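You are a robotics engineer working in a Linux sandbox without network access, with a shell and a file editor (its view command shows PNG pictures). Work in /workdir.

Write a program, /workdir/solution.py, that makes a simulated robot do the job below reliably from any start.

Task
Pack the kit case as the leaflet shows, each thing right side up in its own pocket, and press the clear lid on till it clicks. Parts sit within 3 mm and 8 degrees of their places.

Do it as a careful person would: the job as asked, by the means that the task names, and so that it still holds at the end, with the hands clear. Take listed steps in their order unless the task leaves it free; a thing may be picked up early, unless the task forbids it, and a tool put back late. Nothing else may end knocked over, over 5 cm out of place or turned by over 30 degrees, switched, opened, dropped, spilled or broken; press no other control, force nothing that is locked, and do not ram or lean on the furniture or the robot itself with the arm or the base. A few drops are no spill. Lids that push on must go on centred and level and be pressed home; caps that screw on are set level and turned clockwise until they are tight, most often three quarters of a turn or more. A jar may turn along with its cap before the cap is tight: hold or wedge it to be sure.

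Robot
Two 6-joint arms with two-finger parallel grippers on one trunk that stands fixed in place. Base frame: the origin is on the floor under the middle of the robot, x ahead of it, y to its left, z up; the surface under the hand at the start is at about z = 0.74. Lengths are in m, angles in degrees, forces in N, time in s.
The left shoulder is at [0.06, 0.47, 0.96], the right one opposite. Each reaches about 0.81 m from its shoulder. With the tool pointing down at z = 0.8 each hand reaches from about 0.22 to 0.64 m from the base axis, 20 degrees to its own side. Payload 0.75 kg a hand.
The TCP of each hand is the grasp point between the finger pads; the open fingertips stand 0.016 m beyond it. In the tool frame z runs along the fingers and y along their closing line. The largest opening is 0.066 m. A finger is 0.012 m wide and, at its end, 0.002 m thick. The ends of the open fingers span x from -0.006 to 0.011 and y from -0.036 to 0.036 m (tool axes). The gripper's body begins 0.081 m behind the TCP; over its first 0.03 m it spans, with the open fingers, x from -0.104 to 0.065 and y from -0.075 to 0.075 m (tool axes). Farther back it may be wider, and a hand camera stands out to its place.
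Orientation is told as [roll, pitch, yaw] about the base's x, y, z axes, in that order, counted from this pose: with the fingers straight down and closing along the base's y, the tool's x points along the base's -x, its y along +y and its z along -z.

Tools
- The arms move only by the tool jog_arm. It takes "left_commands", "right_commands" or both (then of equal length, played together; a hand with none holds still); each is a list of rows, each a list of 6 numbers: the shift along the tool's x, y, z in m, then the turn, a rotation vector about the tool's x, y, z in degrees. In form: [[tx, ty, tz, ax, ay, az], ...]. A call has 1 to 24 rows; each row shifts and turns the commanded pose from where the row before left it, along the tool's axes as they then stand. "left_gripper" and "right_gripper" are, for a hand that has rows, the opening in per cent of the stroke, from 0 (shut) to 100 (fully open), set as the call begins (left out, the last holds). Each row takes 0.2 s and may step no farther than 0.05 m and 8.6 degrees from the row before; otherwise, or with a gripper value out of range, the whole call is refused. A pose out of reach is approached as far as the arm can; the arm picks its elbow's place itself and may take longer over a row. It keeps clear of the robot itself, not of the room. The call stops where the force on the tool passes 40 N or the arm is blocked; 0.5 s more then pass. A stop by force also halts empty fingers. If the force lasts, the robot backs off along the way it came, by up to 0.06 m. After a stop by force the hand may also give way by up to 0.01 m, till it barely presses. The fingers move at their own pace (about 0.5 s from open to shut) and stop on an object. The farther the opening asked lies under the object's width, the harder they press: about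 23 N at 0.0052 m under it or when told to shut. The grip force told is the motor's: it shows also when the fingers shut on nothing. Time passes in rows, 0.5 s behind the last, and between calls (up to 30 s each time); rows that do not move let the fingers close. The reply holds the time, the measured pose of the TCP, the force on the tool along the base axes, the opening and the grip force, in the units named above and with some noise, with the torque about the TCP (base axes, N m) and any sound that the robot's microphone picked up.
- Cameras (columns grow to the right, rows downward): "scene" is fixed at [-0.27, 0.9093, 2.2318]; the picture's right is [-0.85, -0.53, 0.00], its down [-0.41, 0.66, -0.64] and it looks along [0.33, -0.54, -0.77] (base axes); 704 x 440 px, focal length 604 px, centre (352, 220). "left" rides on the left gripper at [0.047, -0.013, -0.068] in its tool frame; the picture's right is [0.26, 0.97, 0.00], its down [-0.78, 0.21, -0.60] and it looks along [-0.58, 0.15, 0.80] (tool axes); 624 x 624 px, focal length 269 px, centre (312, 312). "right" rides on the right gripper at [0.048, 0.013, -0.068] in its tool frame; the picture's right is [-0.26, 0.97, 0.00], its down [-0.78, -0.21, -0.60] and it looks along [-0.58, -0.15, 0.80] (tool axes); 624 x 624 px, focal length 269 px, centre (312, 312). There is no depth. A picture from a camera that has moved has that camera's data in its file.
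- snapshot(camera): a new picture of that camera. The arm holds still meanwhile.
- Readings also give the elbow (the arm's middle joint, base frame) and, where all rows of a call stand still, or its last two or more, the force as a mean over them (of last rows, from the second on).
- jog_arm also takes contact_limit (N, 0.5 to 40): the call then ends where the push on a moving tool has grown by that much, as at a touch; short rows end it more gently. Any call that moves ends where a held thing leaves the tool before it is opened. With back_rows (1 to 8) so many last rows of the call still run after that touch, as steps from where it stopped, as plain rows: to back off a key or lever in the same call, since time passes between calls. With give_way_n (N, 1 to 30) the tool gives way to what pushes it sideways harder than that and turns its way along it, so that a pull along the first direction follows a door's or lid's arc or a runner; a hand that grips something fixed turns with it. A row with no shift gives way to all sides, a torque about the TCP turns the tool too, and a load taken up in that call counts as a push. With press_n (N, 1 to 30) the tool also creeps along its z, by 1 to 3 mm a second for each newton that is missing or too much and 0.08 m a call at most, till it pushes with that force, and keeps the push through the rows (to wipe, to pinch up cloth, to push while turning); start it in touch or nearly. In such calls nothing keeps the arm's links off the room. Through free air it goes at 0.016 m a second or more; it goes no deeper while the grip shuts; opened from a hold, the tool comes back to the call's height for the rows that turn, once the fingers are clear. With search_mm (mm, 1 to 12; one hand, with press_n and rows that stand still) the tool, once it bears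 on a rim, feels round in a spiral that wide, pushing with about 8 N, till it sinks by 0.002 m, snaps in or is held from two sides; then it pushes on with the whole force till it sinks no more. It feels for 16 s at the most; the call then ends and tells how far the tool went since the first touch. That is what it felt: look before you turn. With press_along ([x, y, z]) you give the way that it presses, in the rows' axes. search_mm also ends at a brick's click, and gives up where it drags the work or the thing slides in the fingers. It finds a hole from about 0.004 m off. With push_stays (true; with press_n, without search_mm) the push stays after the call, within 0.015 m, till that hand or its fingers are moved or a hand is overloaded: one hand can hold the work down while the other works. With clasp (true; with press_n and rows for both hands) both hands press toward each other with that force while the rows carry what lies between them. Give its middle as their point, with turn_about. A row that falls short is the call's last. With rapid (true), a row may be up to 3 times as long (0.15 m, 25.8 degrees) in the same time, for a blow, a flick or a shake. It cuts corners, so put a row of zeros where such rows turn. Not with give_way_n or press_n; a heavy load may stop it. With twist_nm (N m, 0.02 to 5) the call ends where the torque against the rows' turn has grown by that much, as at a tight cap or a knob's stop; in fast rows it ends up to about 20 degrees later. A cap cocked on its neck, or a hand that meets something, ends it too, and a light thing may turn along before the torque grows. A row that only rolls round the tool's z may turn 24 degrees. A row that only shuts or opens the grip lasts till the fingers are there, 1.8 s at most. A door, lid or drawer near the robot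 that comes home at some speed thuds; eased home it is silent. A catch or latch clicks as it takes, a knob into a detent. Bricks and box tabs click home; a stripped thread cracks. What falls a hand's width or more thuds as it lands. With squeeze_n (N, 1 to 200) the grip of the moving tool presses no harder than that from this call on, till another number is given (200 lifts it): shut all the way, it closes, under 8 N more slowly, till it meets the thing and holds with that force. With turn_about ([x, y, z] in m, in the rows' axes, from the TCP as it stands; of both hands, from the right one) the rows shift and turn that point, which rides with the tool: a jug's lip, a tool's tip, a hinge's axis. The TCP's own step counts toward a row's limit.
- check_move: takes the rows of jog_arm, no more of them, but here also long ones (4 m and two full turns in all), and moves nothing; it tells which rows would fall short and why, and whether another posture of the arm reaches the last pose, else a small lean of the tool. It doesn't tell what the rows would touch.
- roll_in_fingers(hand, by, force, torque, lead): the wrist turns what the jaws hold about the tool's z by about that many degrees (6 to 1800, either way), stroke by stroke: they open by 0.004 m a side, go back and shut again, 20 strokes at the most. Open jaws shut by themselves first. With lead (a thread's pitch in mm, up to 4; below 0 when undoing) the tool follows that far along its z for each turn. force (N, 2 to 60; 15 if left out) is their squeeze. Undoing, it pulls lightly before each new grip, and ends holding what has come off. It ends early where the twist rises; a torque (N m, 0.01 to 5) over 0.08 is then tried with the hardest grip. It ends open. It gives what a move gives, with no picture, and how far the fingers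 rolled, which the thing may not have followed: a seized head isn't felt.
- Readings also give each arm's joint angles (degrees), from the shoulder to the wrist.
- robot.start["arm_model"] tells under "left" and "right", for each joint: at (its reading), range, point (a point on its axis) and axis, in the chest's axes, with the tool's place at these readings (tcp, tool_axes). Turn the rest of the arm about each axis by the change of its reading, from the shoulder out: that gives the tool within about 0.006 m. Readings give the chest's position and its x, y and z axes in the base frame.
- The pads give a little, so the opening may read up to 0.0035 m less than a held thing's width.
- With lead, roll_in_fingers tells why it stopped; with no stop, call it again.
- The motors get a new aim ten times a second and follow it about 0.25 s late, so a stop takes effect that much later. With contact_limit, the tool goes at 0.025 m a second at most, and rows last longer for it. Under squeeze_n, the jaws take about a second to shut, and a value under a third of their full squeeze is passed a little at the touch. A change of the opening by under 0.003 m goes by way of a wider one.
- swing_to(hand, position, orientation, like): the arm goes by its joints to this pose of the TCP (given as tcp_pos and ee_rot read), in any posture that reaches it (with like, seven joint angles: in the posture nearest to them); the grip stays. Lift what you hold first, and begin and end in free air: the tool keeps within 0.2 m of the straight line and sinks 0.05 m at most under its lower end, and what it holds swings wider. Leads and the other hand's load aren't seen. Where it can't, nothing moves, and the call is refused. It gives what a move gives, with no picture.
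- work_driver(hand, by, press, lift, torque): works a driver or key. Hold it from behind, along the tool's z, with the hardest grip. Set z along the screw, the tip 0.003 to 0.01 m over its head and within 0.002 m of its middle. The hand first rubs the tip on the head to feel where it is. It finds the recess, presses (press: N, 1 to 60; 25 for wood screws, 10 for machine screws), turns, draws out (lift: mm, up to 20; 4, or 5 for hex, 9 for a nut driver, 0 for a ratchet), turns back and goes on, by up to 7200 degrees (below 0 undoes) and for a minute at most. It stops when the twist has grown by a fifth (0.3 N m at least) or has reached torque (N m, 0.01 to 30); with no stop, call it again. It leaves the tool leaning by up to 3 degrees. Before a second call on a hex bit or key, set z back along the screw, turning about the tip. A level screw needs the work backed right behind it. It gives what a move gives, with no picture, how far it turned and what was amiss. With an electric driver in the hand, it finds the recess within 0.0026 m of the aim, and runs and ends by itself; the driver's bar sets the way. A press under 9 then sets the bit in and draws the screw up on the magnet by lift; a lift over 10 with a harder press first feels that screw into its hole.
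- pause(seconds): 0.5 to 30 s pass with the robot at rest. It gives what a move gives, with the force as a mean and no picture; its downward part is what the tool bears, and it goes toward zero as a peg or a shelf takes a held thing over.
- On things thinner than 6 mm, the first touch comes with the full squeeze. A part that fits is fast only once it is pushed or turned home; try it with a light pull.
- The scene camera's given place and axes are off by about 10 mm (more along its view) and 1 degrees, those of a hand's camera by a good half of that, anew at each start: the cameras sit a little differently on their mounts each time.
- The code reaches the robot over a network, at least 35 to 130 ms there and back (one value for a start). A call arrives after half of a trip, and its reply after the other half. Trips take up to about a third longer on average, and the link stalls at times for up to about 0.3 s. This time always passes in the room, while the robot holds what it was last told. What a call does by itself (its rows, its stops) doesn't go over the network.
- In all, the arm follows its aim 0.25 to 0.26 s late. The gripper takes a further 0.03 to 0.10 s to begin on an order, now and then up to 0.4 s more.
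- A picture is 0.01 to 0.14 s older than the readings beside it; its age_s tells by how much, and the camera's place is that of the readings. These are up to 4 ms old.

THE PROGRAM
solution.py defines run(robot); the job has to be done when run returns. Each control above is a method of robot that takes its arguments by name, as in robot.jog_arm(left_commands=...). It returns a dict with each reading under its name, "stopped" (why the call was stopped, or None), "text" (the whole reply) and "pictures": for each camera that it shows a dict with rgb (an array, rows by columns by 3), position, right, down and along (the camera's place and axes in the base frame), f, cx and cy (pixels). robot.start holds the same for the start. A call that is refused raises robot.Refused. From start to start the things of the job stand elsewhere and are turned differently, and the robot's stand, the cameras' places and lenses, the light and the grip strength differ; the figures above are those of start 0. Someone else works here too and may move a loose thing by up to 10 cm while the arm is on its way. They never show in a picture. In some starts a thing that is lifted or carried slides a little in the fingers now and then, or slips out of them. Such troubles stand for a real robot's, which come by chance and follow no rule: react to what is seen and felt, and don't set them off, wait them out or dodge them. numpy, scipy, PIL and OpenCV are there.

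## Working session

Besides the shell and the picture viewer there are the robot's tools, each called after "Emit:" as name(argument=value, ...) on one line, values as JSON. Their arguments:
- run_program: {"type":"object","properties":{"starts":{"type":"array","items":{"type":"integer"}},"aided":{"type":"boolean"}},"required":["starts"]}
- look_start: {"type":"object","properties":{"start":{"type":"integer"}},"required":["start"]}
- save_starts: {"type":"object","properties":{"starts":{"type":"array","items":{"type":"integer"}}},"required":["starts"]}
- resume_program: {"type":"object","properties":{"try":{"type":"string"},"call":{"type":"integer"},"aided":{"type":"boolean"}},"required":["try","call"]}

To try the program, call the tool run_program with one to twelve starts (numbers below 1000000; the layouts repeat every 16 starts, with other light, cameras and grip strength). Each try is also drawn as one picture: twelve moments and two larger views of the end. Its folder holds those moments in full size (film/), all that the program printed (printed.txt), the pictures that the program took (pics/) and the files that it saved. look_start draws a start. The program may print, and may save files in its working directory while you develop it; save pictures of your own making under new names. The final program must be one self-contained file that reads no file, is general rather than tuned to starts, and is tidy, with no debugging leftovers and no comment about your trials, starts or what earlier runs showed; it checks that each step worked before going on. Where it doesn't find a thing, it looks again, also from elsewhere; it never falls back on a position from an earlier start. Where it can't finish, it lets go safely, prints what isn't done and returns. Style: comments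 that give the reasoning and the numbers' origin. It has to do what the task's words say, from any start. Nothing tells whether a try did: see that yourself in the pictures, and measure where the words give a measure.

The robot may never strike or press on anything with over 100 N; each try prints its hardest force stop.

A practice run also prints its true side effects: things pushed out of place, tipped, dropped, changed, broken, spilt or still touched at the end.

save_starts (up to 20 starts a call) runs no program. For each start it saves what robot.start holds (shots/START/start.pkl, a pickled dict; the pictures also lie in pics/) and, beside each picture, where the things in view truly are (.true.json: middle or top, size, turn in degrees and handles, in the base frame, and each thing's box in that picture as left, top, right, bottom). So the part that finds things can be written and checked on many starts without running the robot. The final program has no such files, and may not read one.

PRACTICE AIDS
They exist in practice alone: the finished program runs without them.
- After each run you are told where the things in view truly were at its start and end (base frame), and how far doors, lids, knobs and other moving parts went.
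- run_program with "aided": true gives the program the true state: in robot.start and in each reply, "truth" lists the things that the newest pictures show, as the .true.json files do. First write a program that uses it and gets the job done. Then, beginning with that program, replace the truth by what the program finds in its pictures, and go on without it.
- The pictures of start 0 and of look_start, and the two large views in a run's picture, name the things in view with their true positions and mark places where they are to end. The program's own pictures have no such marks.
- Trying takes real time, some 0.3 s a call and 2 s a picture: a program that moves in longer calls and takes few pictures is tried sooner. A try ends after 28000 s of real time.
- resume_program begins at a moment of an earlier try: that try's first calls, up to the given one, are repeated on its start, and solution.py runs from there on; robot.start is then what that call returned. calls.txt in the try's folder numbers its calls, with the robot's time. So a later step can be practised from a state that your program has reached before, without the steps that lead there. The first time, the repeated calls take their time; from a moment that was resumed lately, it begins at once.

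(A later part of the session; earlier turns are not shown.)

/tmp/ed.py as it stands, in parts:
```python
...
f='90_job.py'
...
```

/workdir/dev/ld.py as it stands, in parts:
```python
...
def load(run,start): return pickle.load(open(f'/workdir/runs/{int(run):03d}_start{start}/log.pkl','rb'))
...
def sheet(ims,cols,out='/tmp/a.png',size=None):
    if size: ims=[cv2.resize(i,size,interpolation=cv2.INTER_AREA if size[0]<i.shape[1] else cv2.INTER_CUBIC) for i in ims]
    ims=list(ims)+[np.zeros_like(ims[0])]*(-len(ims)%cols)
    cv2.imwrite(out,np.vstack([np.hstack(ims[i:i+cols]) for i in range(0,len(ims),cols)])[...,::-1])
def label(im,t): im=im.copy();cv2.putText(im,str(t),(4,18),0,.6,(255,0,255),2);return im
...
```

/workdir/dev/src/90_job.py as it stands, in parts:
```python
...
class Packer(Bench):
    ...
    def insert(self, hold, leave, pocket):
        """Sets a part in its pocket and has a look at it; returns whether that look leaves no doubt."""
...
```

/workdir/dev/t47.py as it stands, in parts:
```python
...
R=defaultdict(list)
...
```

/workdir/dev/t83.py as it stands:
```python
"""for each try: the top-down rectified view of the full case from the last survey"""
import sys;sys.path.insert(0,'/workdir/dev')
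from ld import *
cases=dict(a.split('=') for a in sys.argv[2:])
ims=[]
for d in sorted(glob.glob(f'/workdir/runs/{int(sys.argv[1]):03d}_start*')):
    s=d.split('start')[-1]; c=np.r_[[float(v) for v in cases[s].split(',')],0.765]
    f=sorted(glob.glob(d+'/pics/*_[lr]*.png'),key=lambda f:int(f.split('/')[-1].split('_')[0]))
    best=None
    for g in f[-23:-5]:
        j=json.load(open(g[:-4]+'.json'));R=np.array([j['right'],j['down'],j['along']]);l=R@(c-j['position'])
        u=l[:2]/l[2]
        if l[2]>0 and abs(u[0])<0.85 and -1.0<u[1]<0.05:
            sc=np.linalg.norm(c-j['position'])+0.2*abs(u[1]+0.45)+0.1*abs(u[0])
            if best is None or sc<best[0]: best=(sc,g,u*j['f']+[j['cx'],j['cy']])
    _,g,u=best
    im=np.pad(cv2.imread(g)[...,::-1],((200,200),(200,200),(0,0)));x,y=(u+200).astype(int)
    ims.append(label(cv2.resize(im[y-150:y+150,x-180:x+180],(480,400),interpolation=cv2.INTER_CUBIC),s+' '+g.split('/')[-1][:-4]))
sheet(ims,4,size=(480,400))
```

View /tmp/a.png

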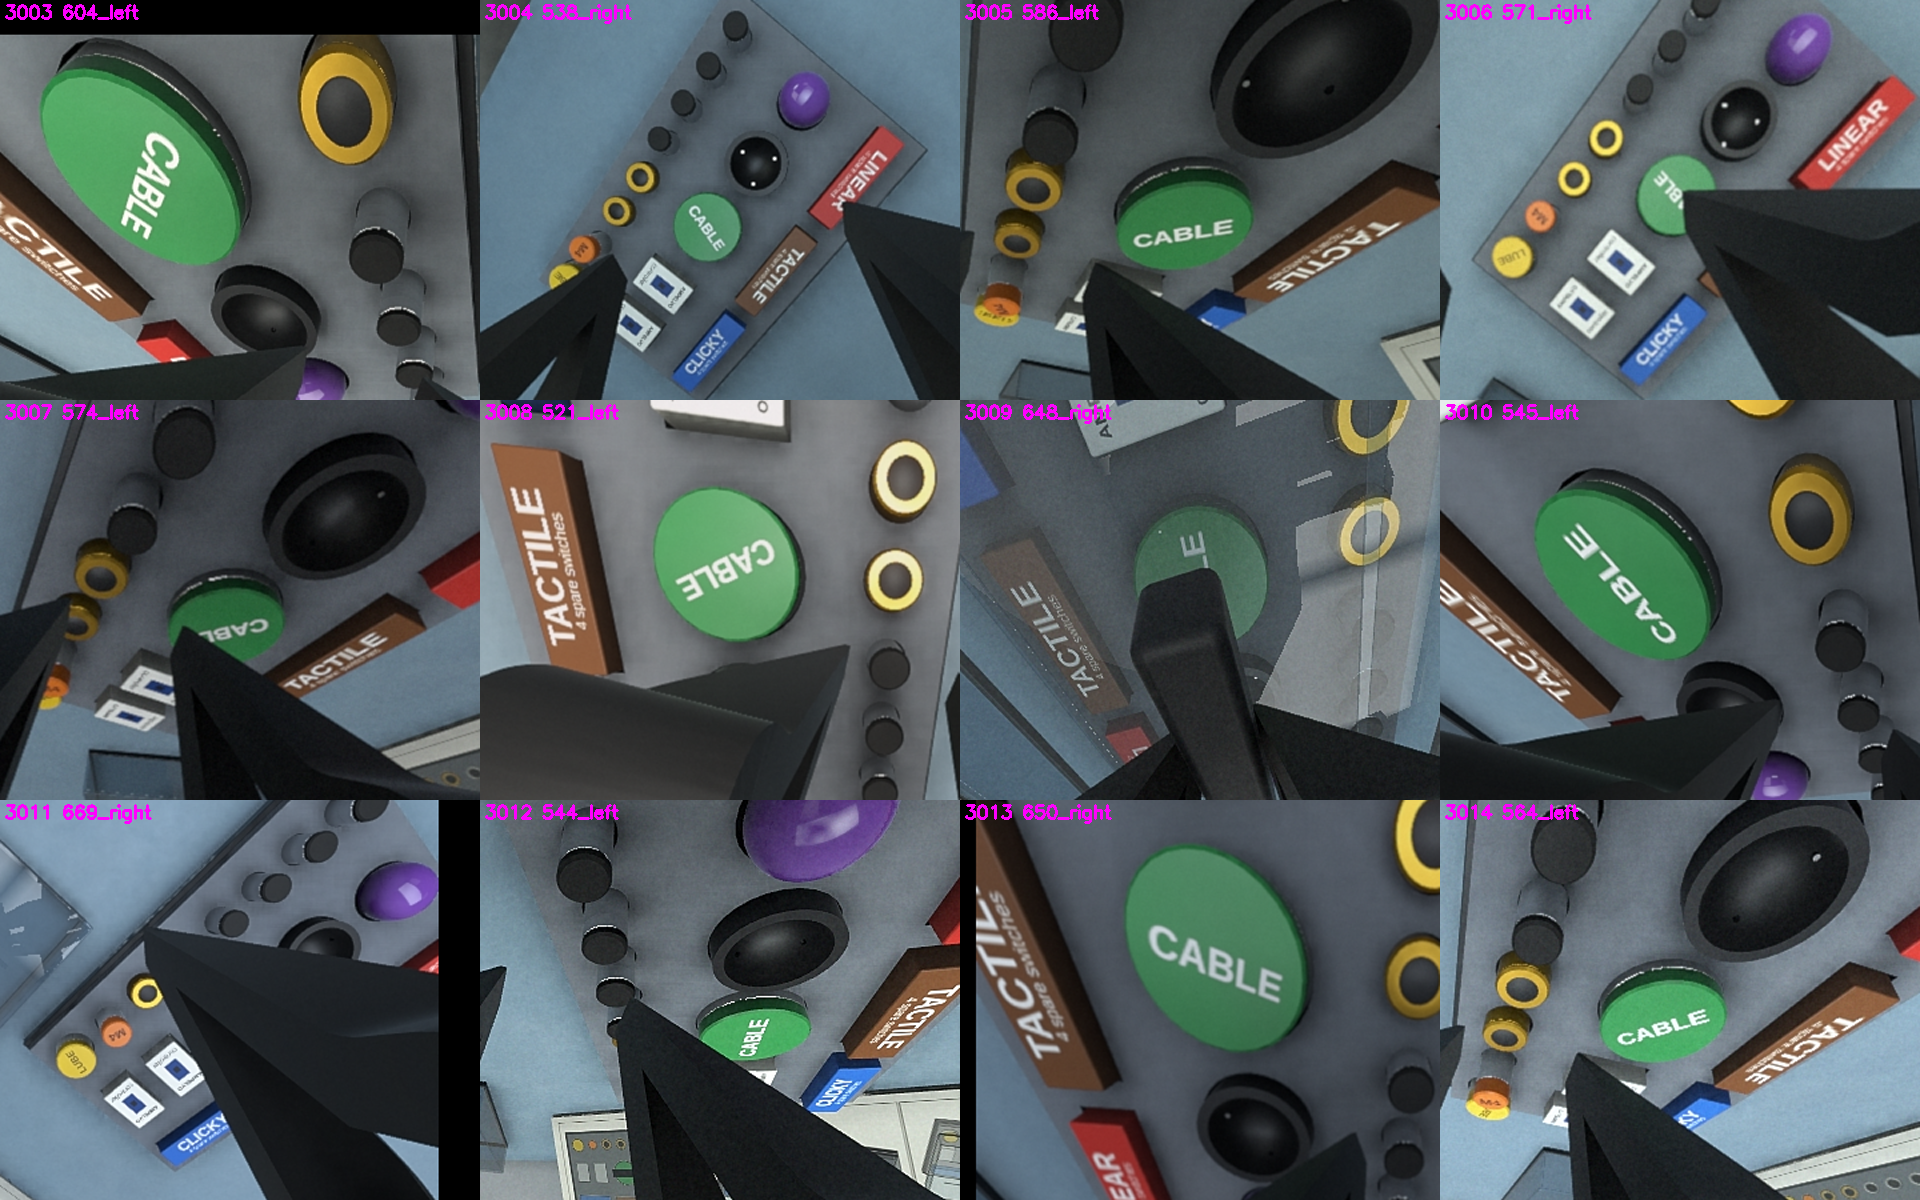

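```bash
cd /workdir; python - <<'E'
s=open('dev/t83.py').read()
s=s.replace("if l[2]>0 and abs","if j['position'][2]>0.965 and l[2]>0 and abs").replace("sc=np.linalg.norm(c-j['position'])+0.2*abs(u[1]+0.45)+0.1*abs(u[0])","sc=np.linalg.norm(c-j['position'])+0.4*abs(u[1]+0.6)+0.15*abs(u[0])")
open('dev/t83.py','w').write(s)
E
python dev/t83.py 49 3003=0.402,-0.098 3004=0.411,-0.12 3005=0.469,-0.119 3006=0.468,-0.021 3007=0.41,-0.097 3008=0.419,-0.07 3009=0.421,0.036 3010=0.489,-0.058 3011=0.487,-0.122 3012=0.453,-0.072 3013=0.52,-0.196 3014=0.467,-0.07; echo ok
```

```text
ok
```

View /tmp/a.png

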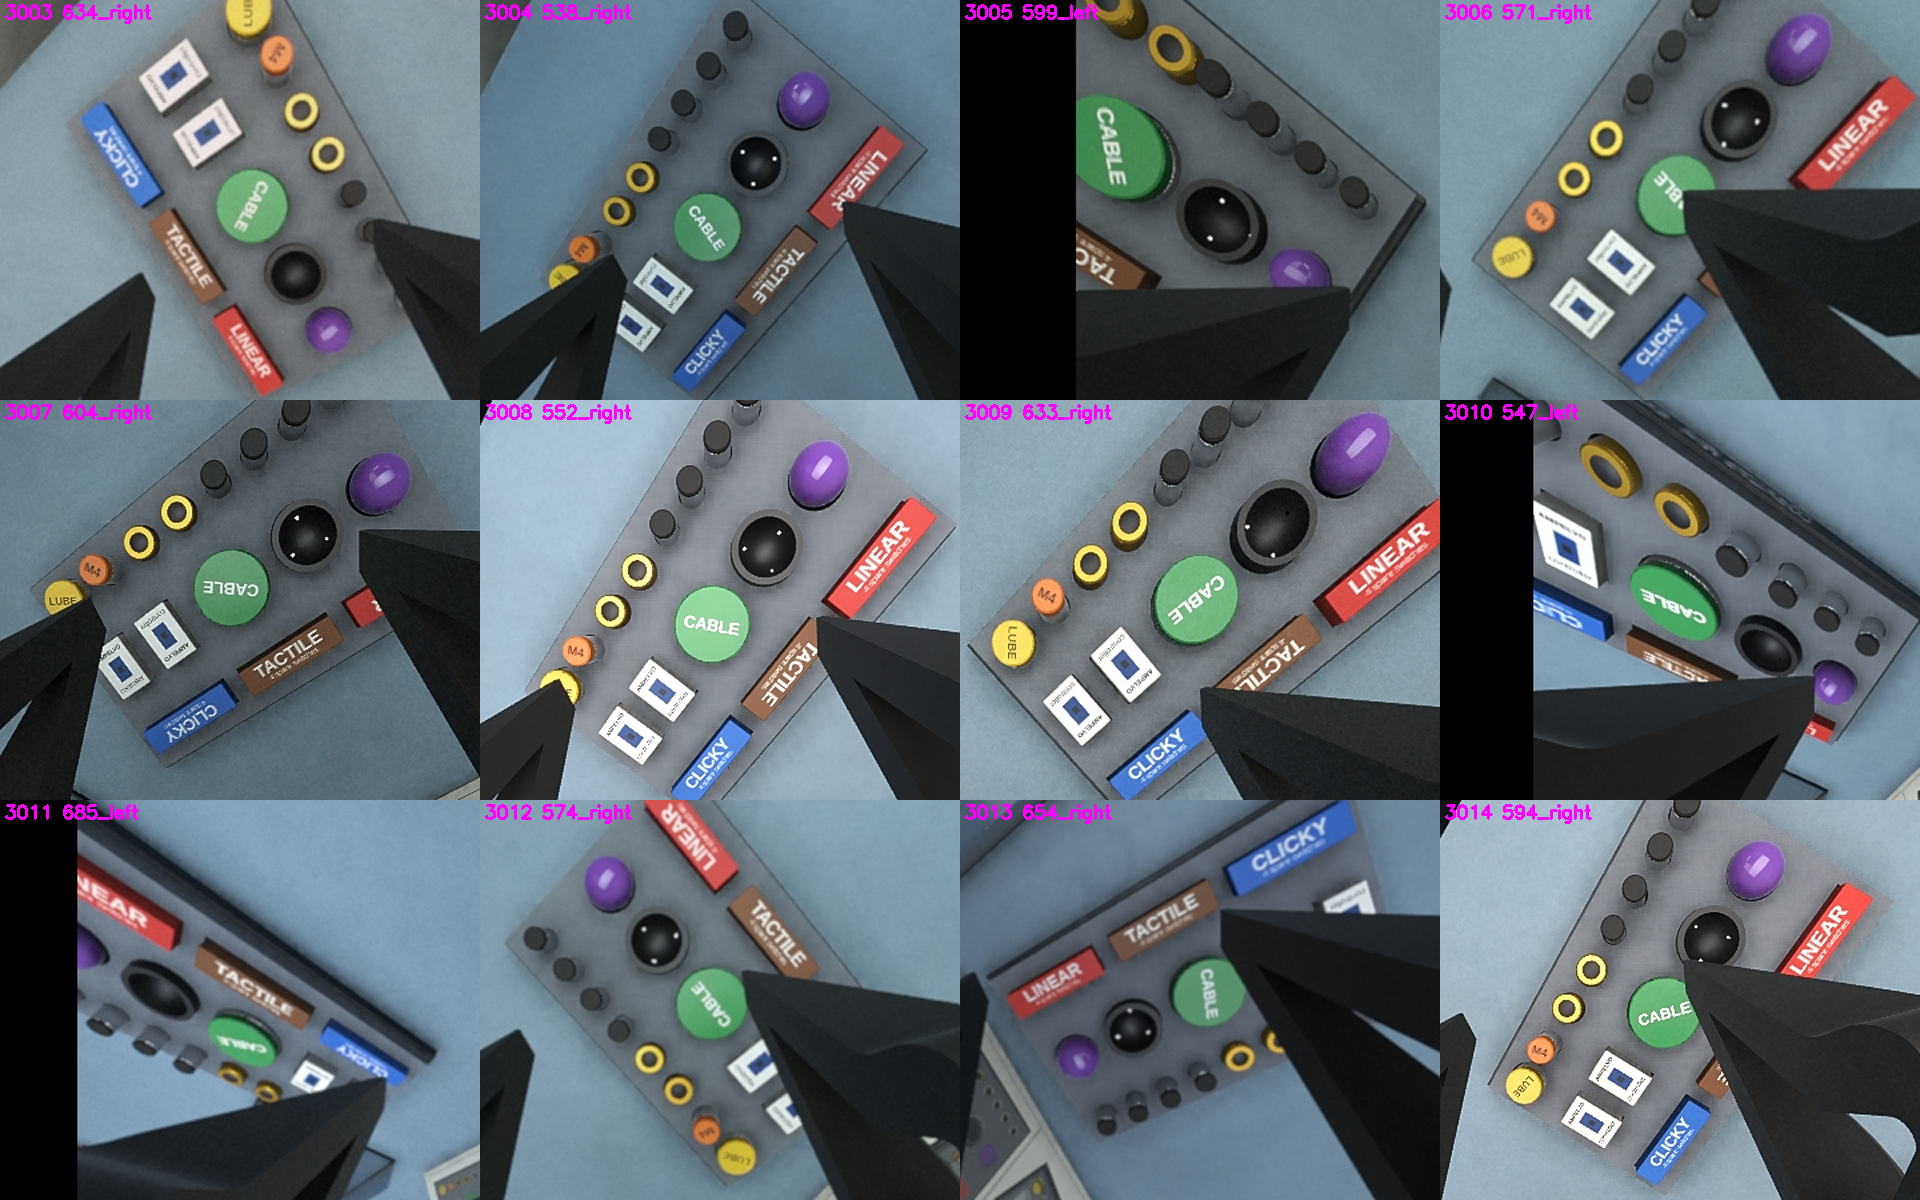

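```bash
cd /workdir; python - <<'E'
import sys;sys.path.insert(0,'/workdir/dev')
from ld import *
ims=[]
for d in sorted(glob.glob('/workdir/runs/049_start*')):
    im=cv2.imread(d+'/film.png')[600:1000,:640,::-1]
    ims.append(label(im.copy(),d[-4:]))
sheet(ims,3,size=(640,400))
E
cp /tmp/a.png /tmp/ends.png
python - <<'E'
import sys;sys.path.insert(0,'/workdir/dev')
from ld import *
ims=[]
def pics(s): return sorted(glob.glob(f'/workdir/runs/049_start{s}/pics/*_[lr]*.png'),key=lambda f:int(f.split('/')[-1].split('_')[0]))
for s in (3010,3013):
    for g in pics(s)[-3:-1]: ims.append(label(cv2.imread(g)[...,::-1].copy(),str(s)+' '+g.split('/')[-1]))
for g in pics(3003):
    if int(g.split('/')[-1].split('_')[0]) in (487,493,499,501):
        j=json.load(open(g[:-4]+'.json'));print(g[-12:],j['position'],j['along'])
        ims.append(label(cv2.imread(g)[...,::-1].copy(),'3003 '+g.split('/')[-1]))
sheet(ims,4,size=(480,480))
E
```

```text
487_left.png [0.4198, -0.0193, 0.8469] [0.7543, -0.3756, -0.5384]
493_left.png [0.279, 0.0909, 0.8484] [0.3176, -0.7973, -0.5133]
499_left.png [0.5426, 0.1621, 0.9846] [0.5191, -0.6878, -0.5075]
501_left.png [0.5318, 0.2854, 1.0141] [0.33, -0.2853, -0.8999]
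```

View /tmp/ends.png

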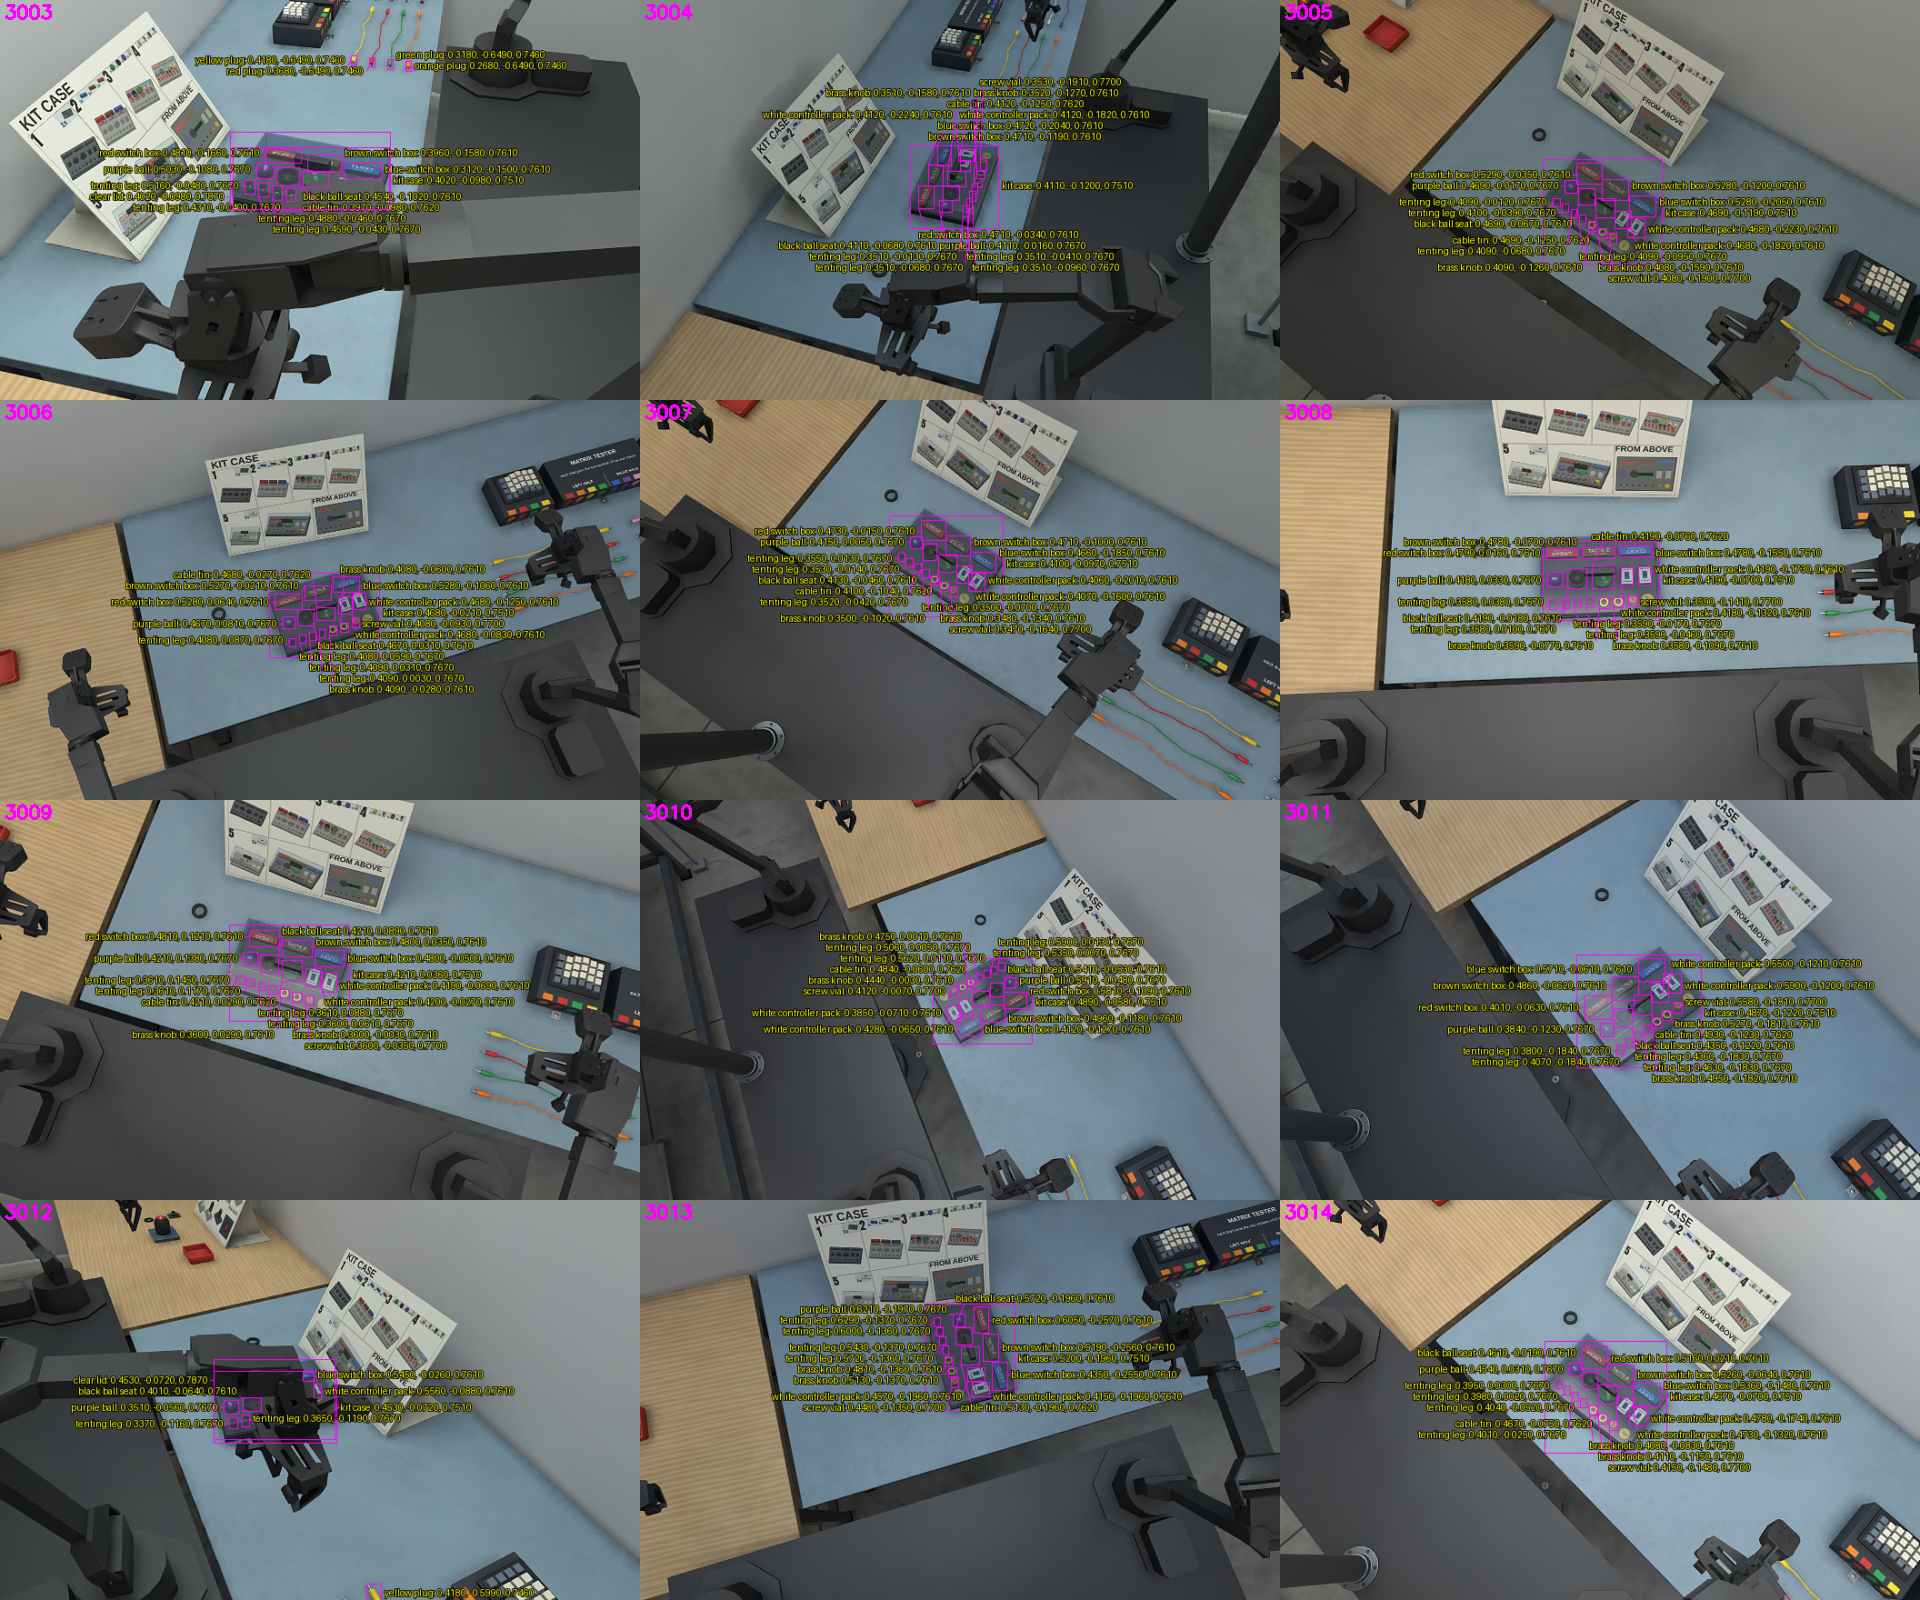

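View /tmp/a.png

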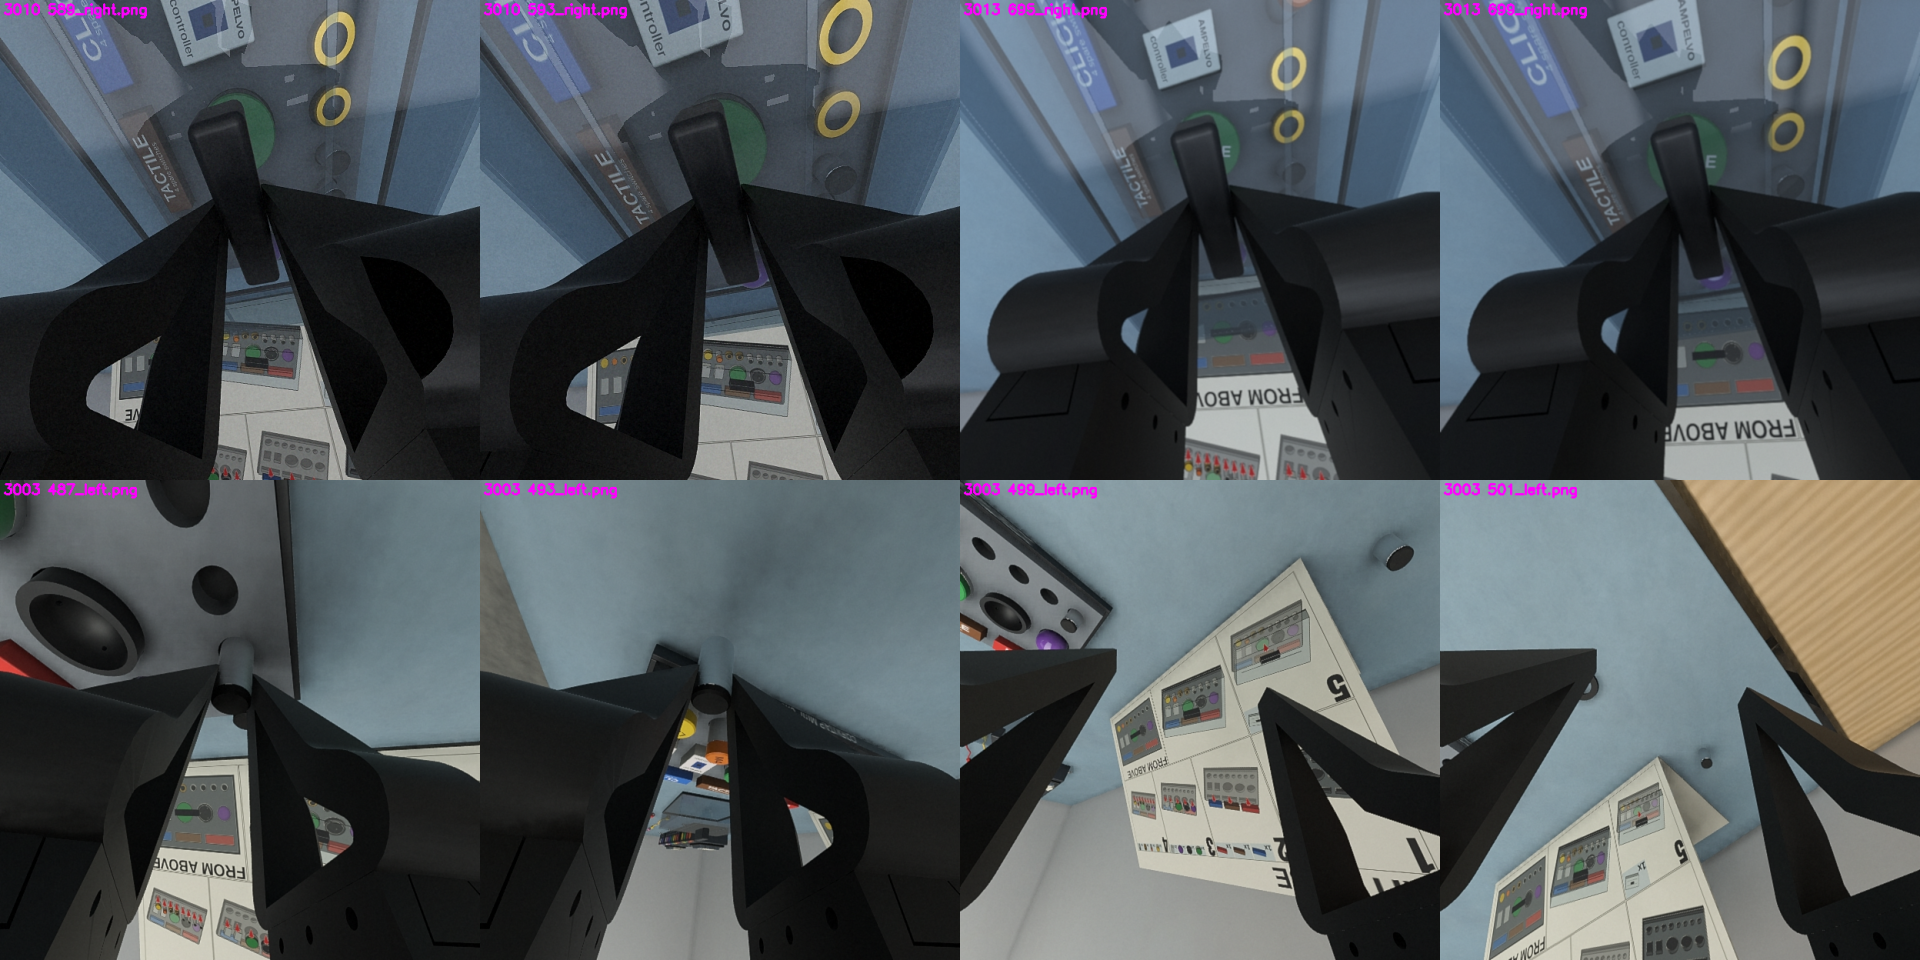

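```bash
cd /workdir; python - <<'E'
import sys;sys.path.insert(0,'/workdir/dev')
from ld import *
ims=[]
def pics(s): return sorted(glob.glob(f'/workdir/runs/049_start{s}/pics/*_[lr]*.png'),key=lambda f:int(f.split('/')[-1].split('_')[0]))
for s,c in ((3010,(0.378,-0.011,0.77)),(3013,(0.414,-0.135,0.77))):
    c=np.array(c);L=[]
    for g in pics(s)[-23:-6]:
        j=json.load(open(g[:-4]+'.json'));R=np.array([j['right'],j['down'],j['along']]);l=R@(c-j['position']);u=l[:2]/l[2]
        if l[2]>0 and abs(u[0])<1.0 and -1.1<u[1]<-0.25: L.append((np.linalg.norm(c-j['position']),g,u*j['f']+[j['cx'],j['cy']]))
    for _,g,u in sorted(L,key=lambda t:t[0])[:2]:
        im=np.pad(cv2.imread(g)[...,::-1],((200,200),(200,200),(0,0)));x,y=(u+200).astype(int)
        ims.append(label(cv2.resize(im[y-100:y+100,x-100:x+100],(400,400),interpolation=cv2.INTER_CUBIC),f"{s} "+g.split('/')[-1]))
sheet(ims,4,size=(400,400))
E
cmp solution.py dev/final_049.py && cmp solution.py runs/049_start3014/solution.py && echo same; grep -n -E "^(import|from) " solution.py; grep -n -i -E "truth|aided|open\(|\.load|imwrite|sleep|# dev|layout|trial|practice" solution.py; grep -n "print(" solution.py
```

```text
same
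8:from collections import Counter
9:from functools import lru_cache
10:from itertools import combinations
12:import cv2
13:import numpy as np
14:from scipy.optimize import least_squares
15:from scipy.spatial.transform import Rotation
230:    The truth differs from the readings by an offset in each joint, a small move of the arm's
2290:                print(f"Beginning again, because {trouble}.")
2305:                print(f"Taking stock again, because {trouble}.")
2327:        print(f"Stopped because {trouble}. Not done: {', '.join(unpacked + ['the lid'])}.")
2333:            print(f"While clearing the hands, {trouble}.")
2335:        print("All parts are seen in their pockets, and the lid has clicked.")
```

View /tmp/a.png

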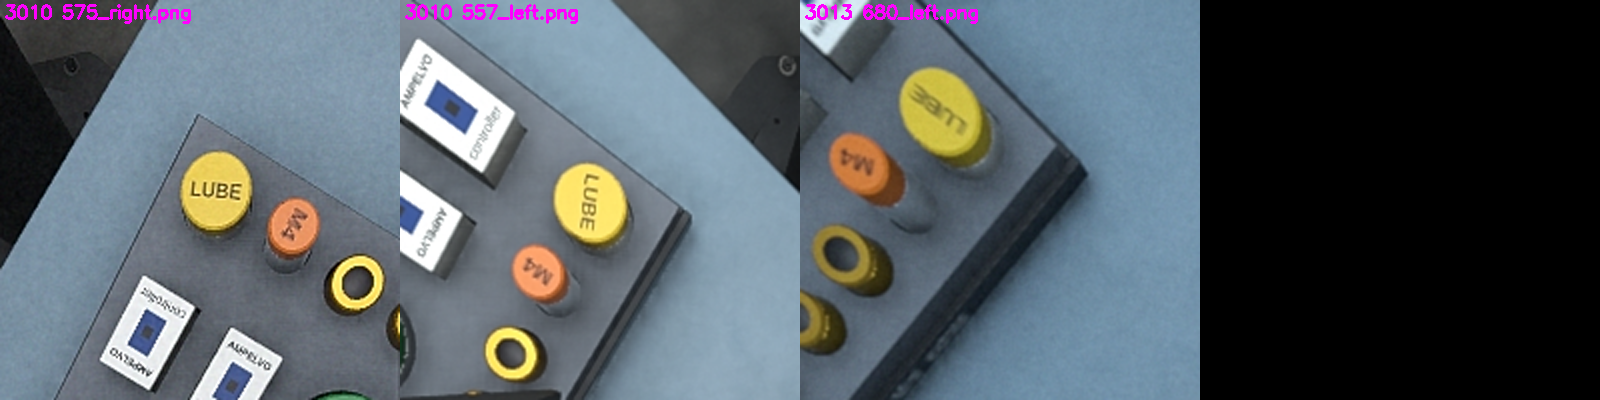

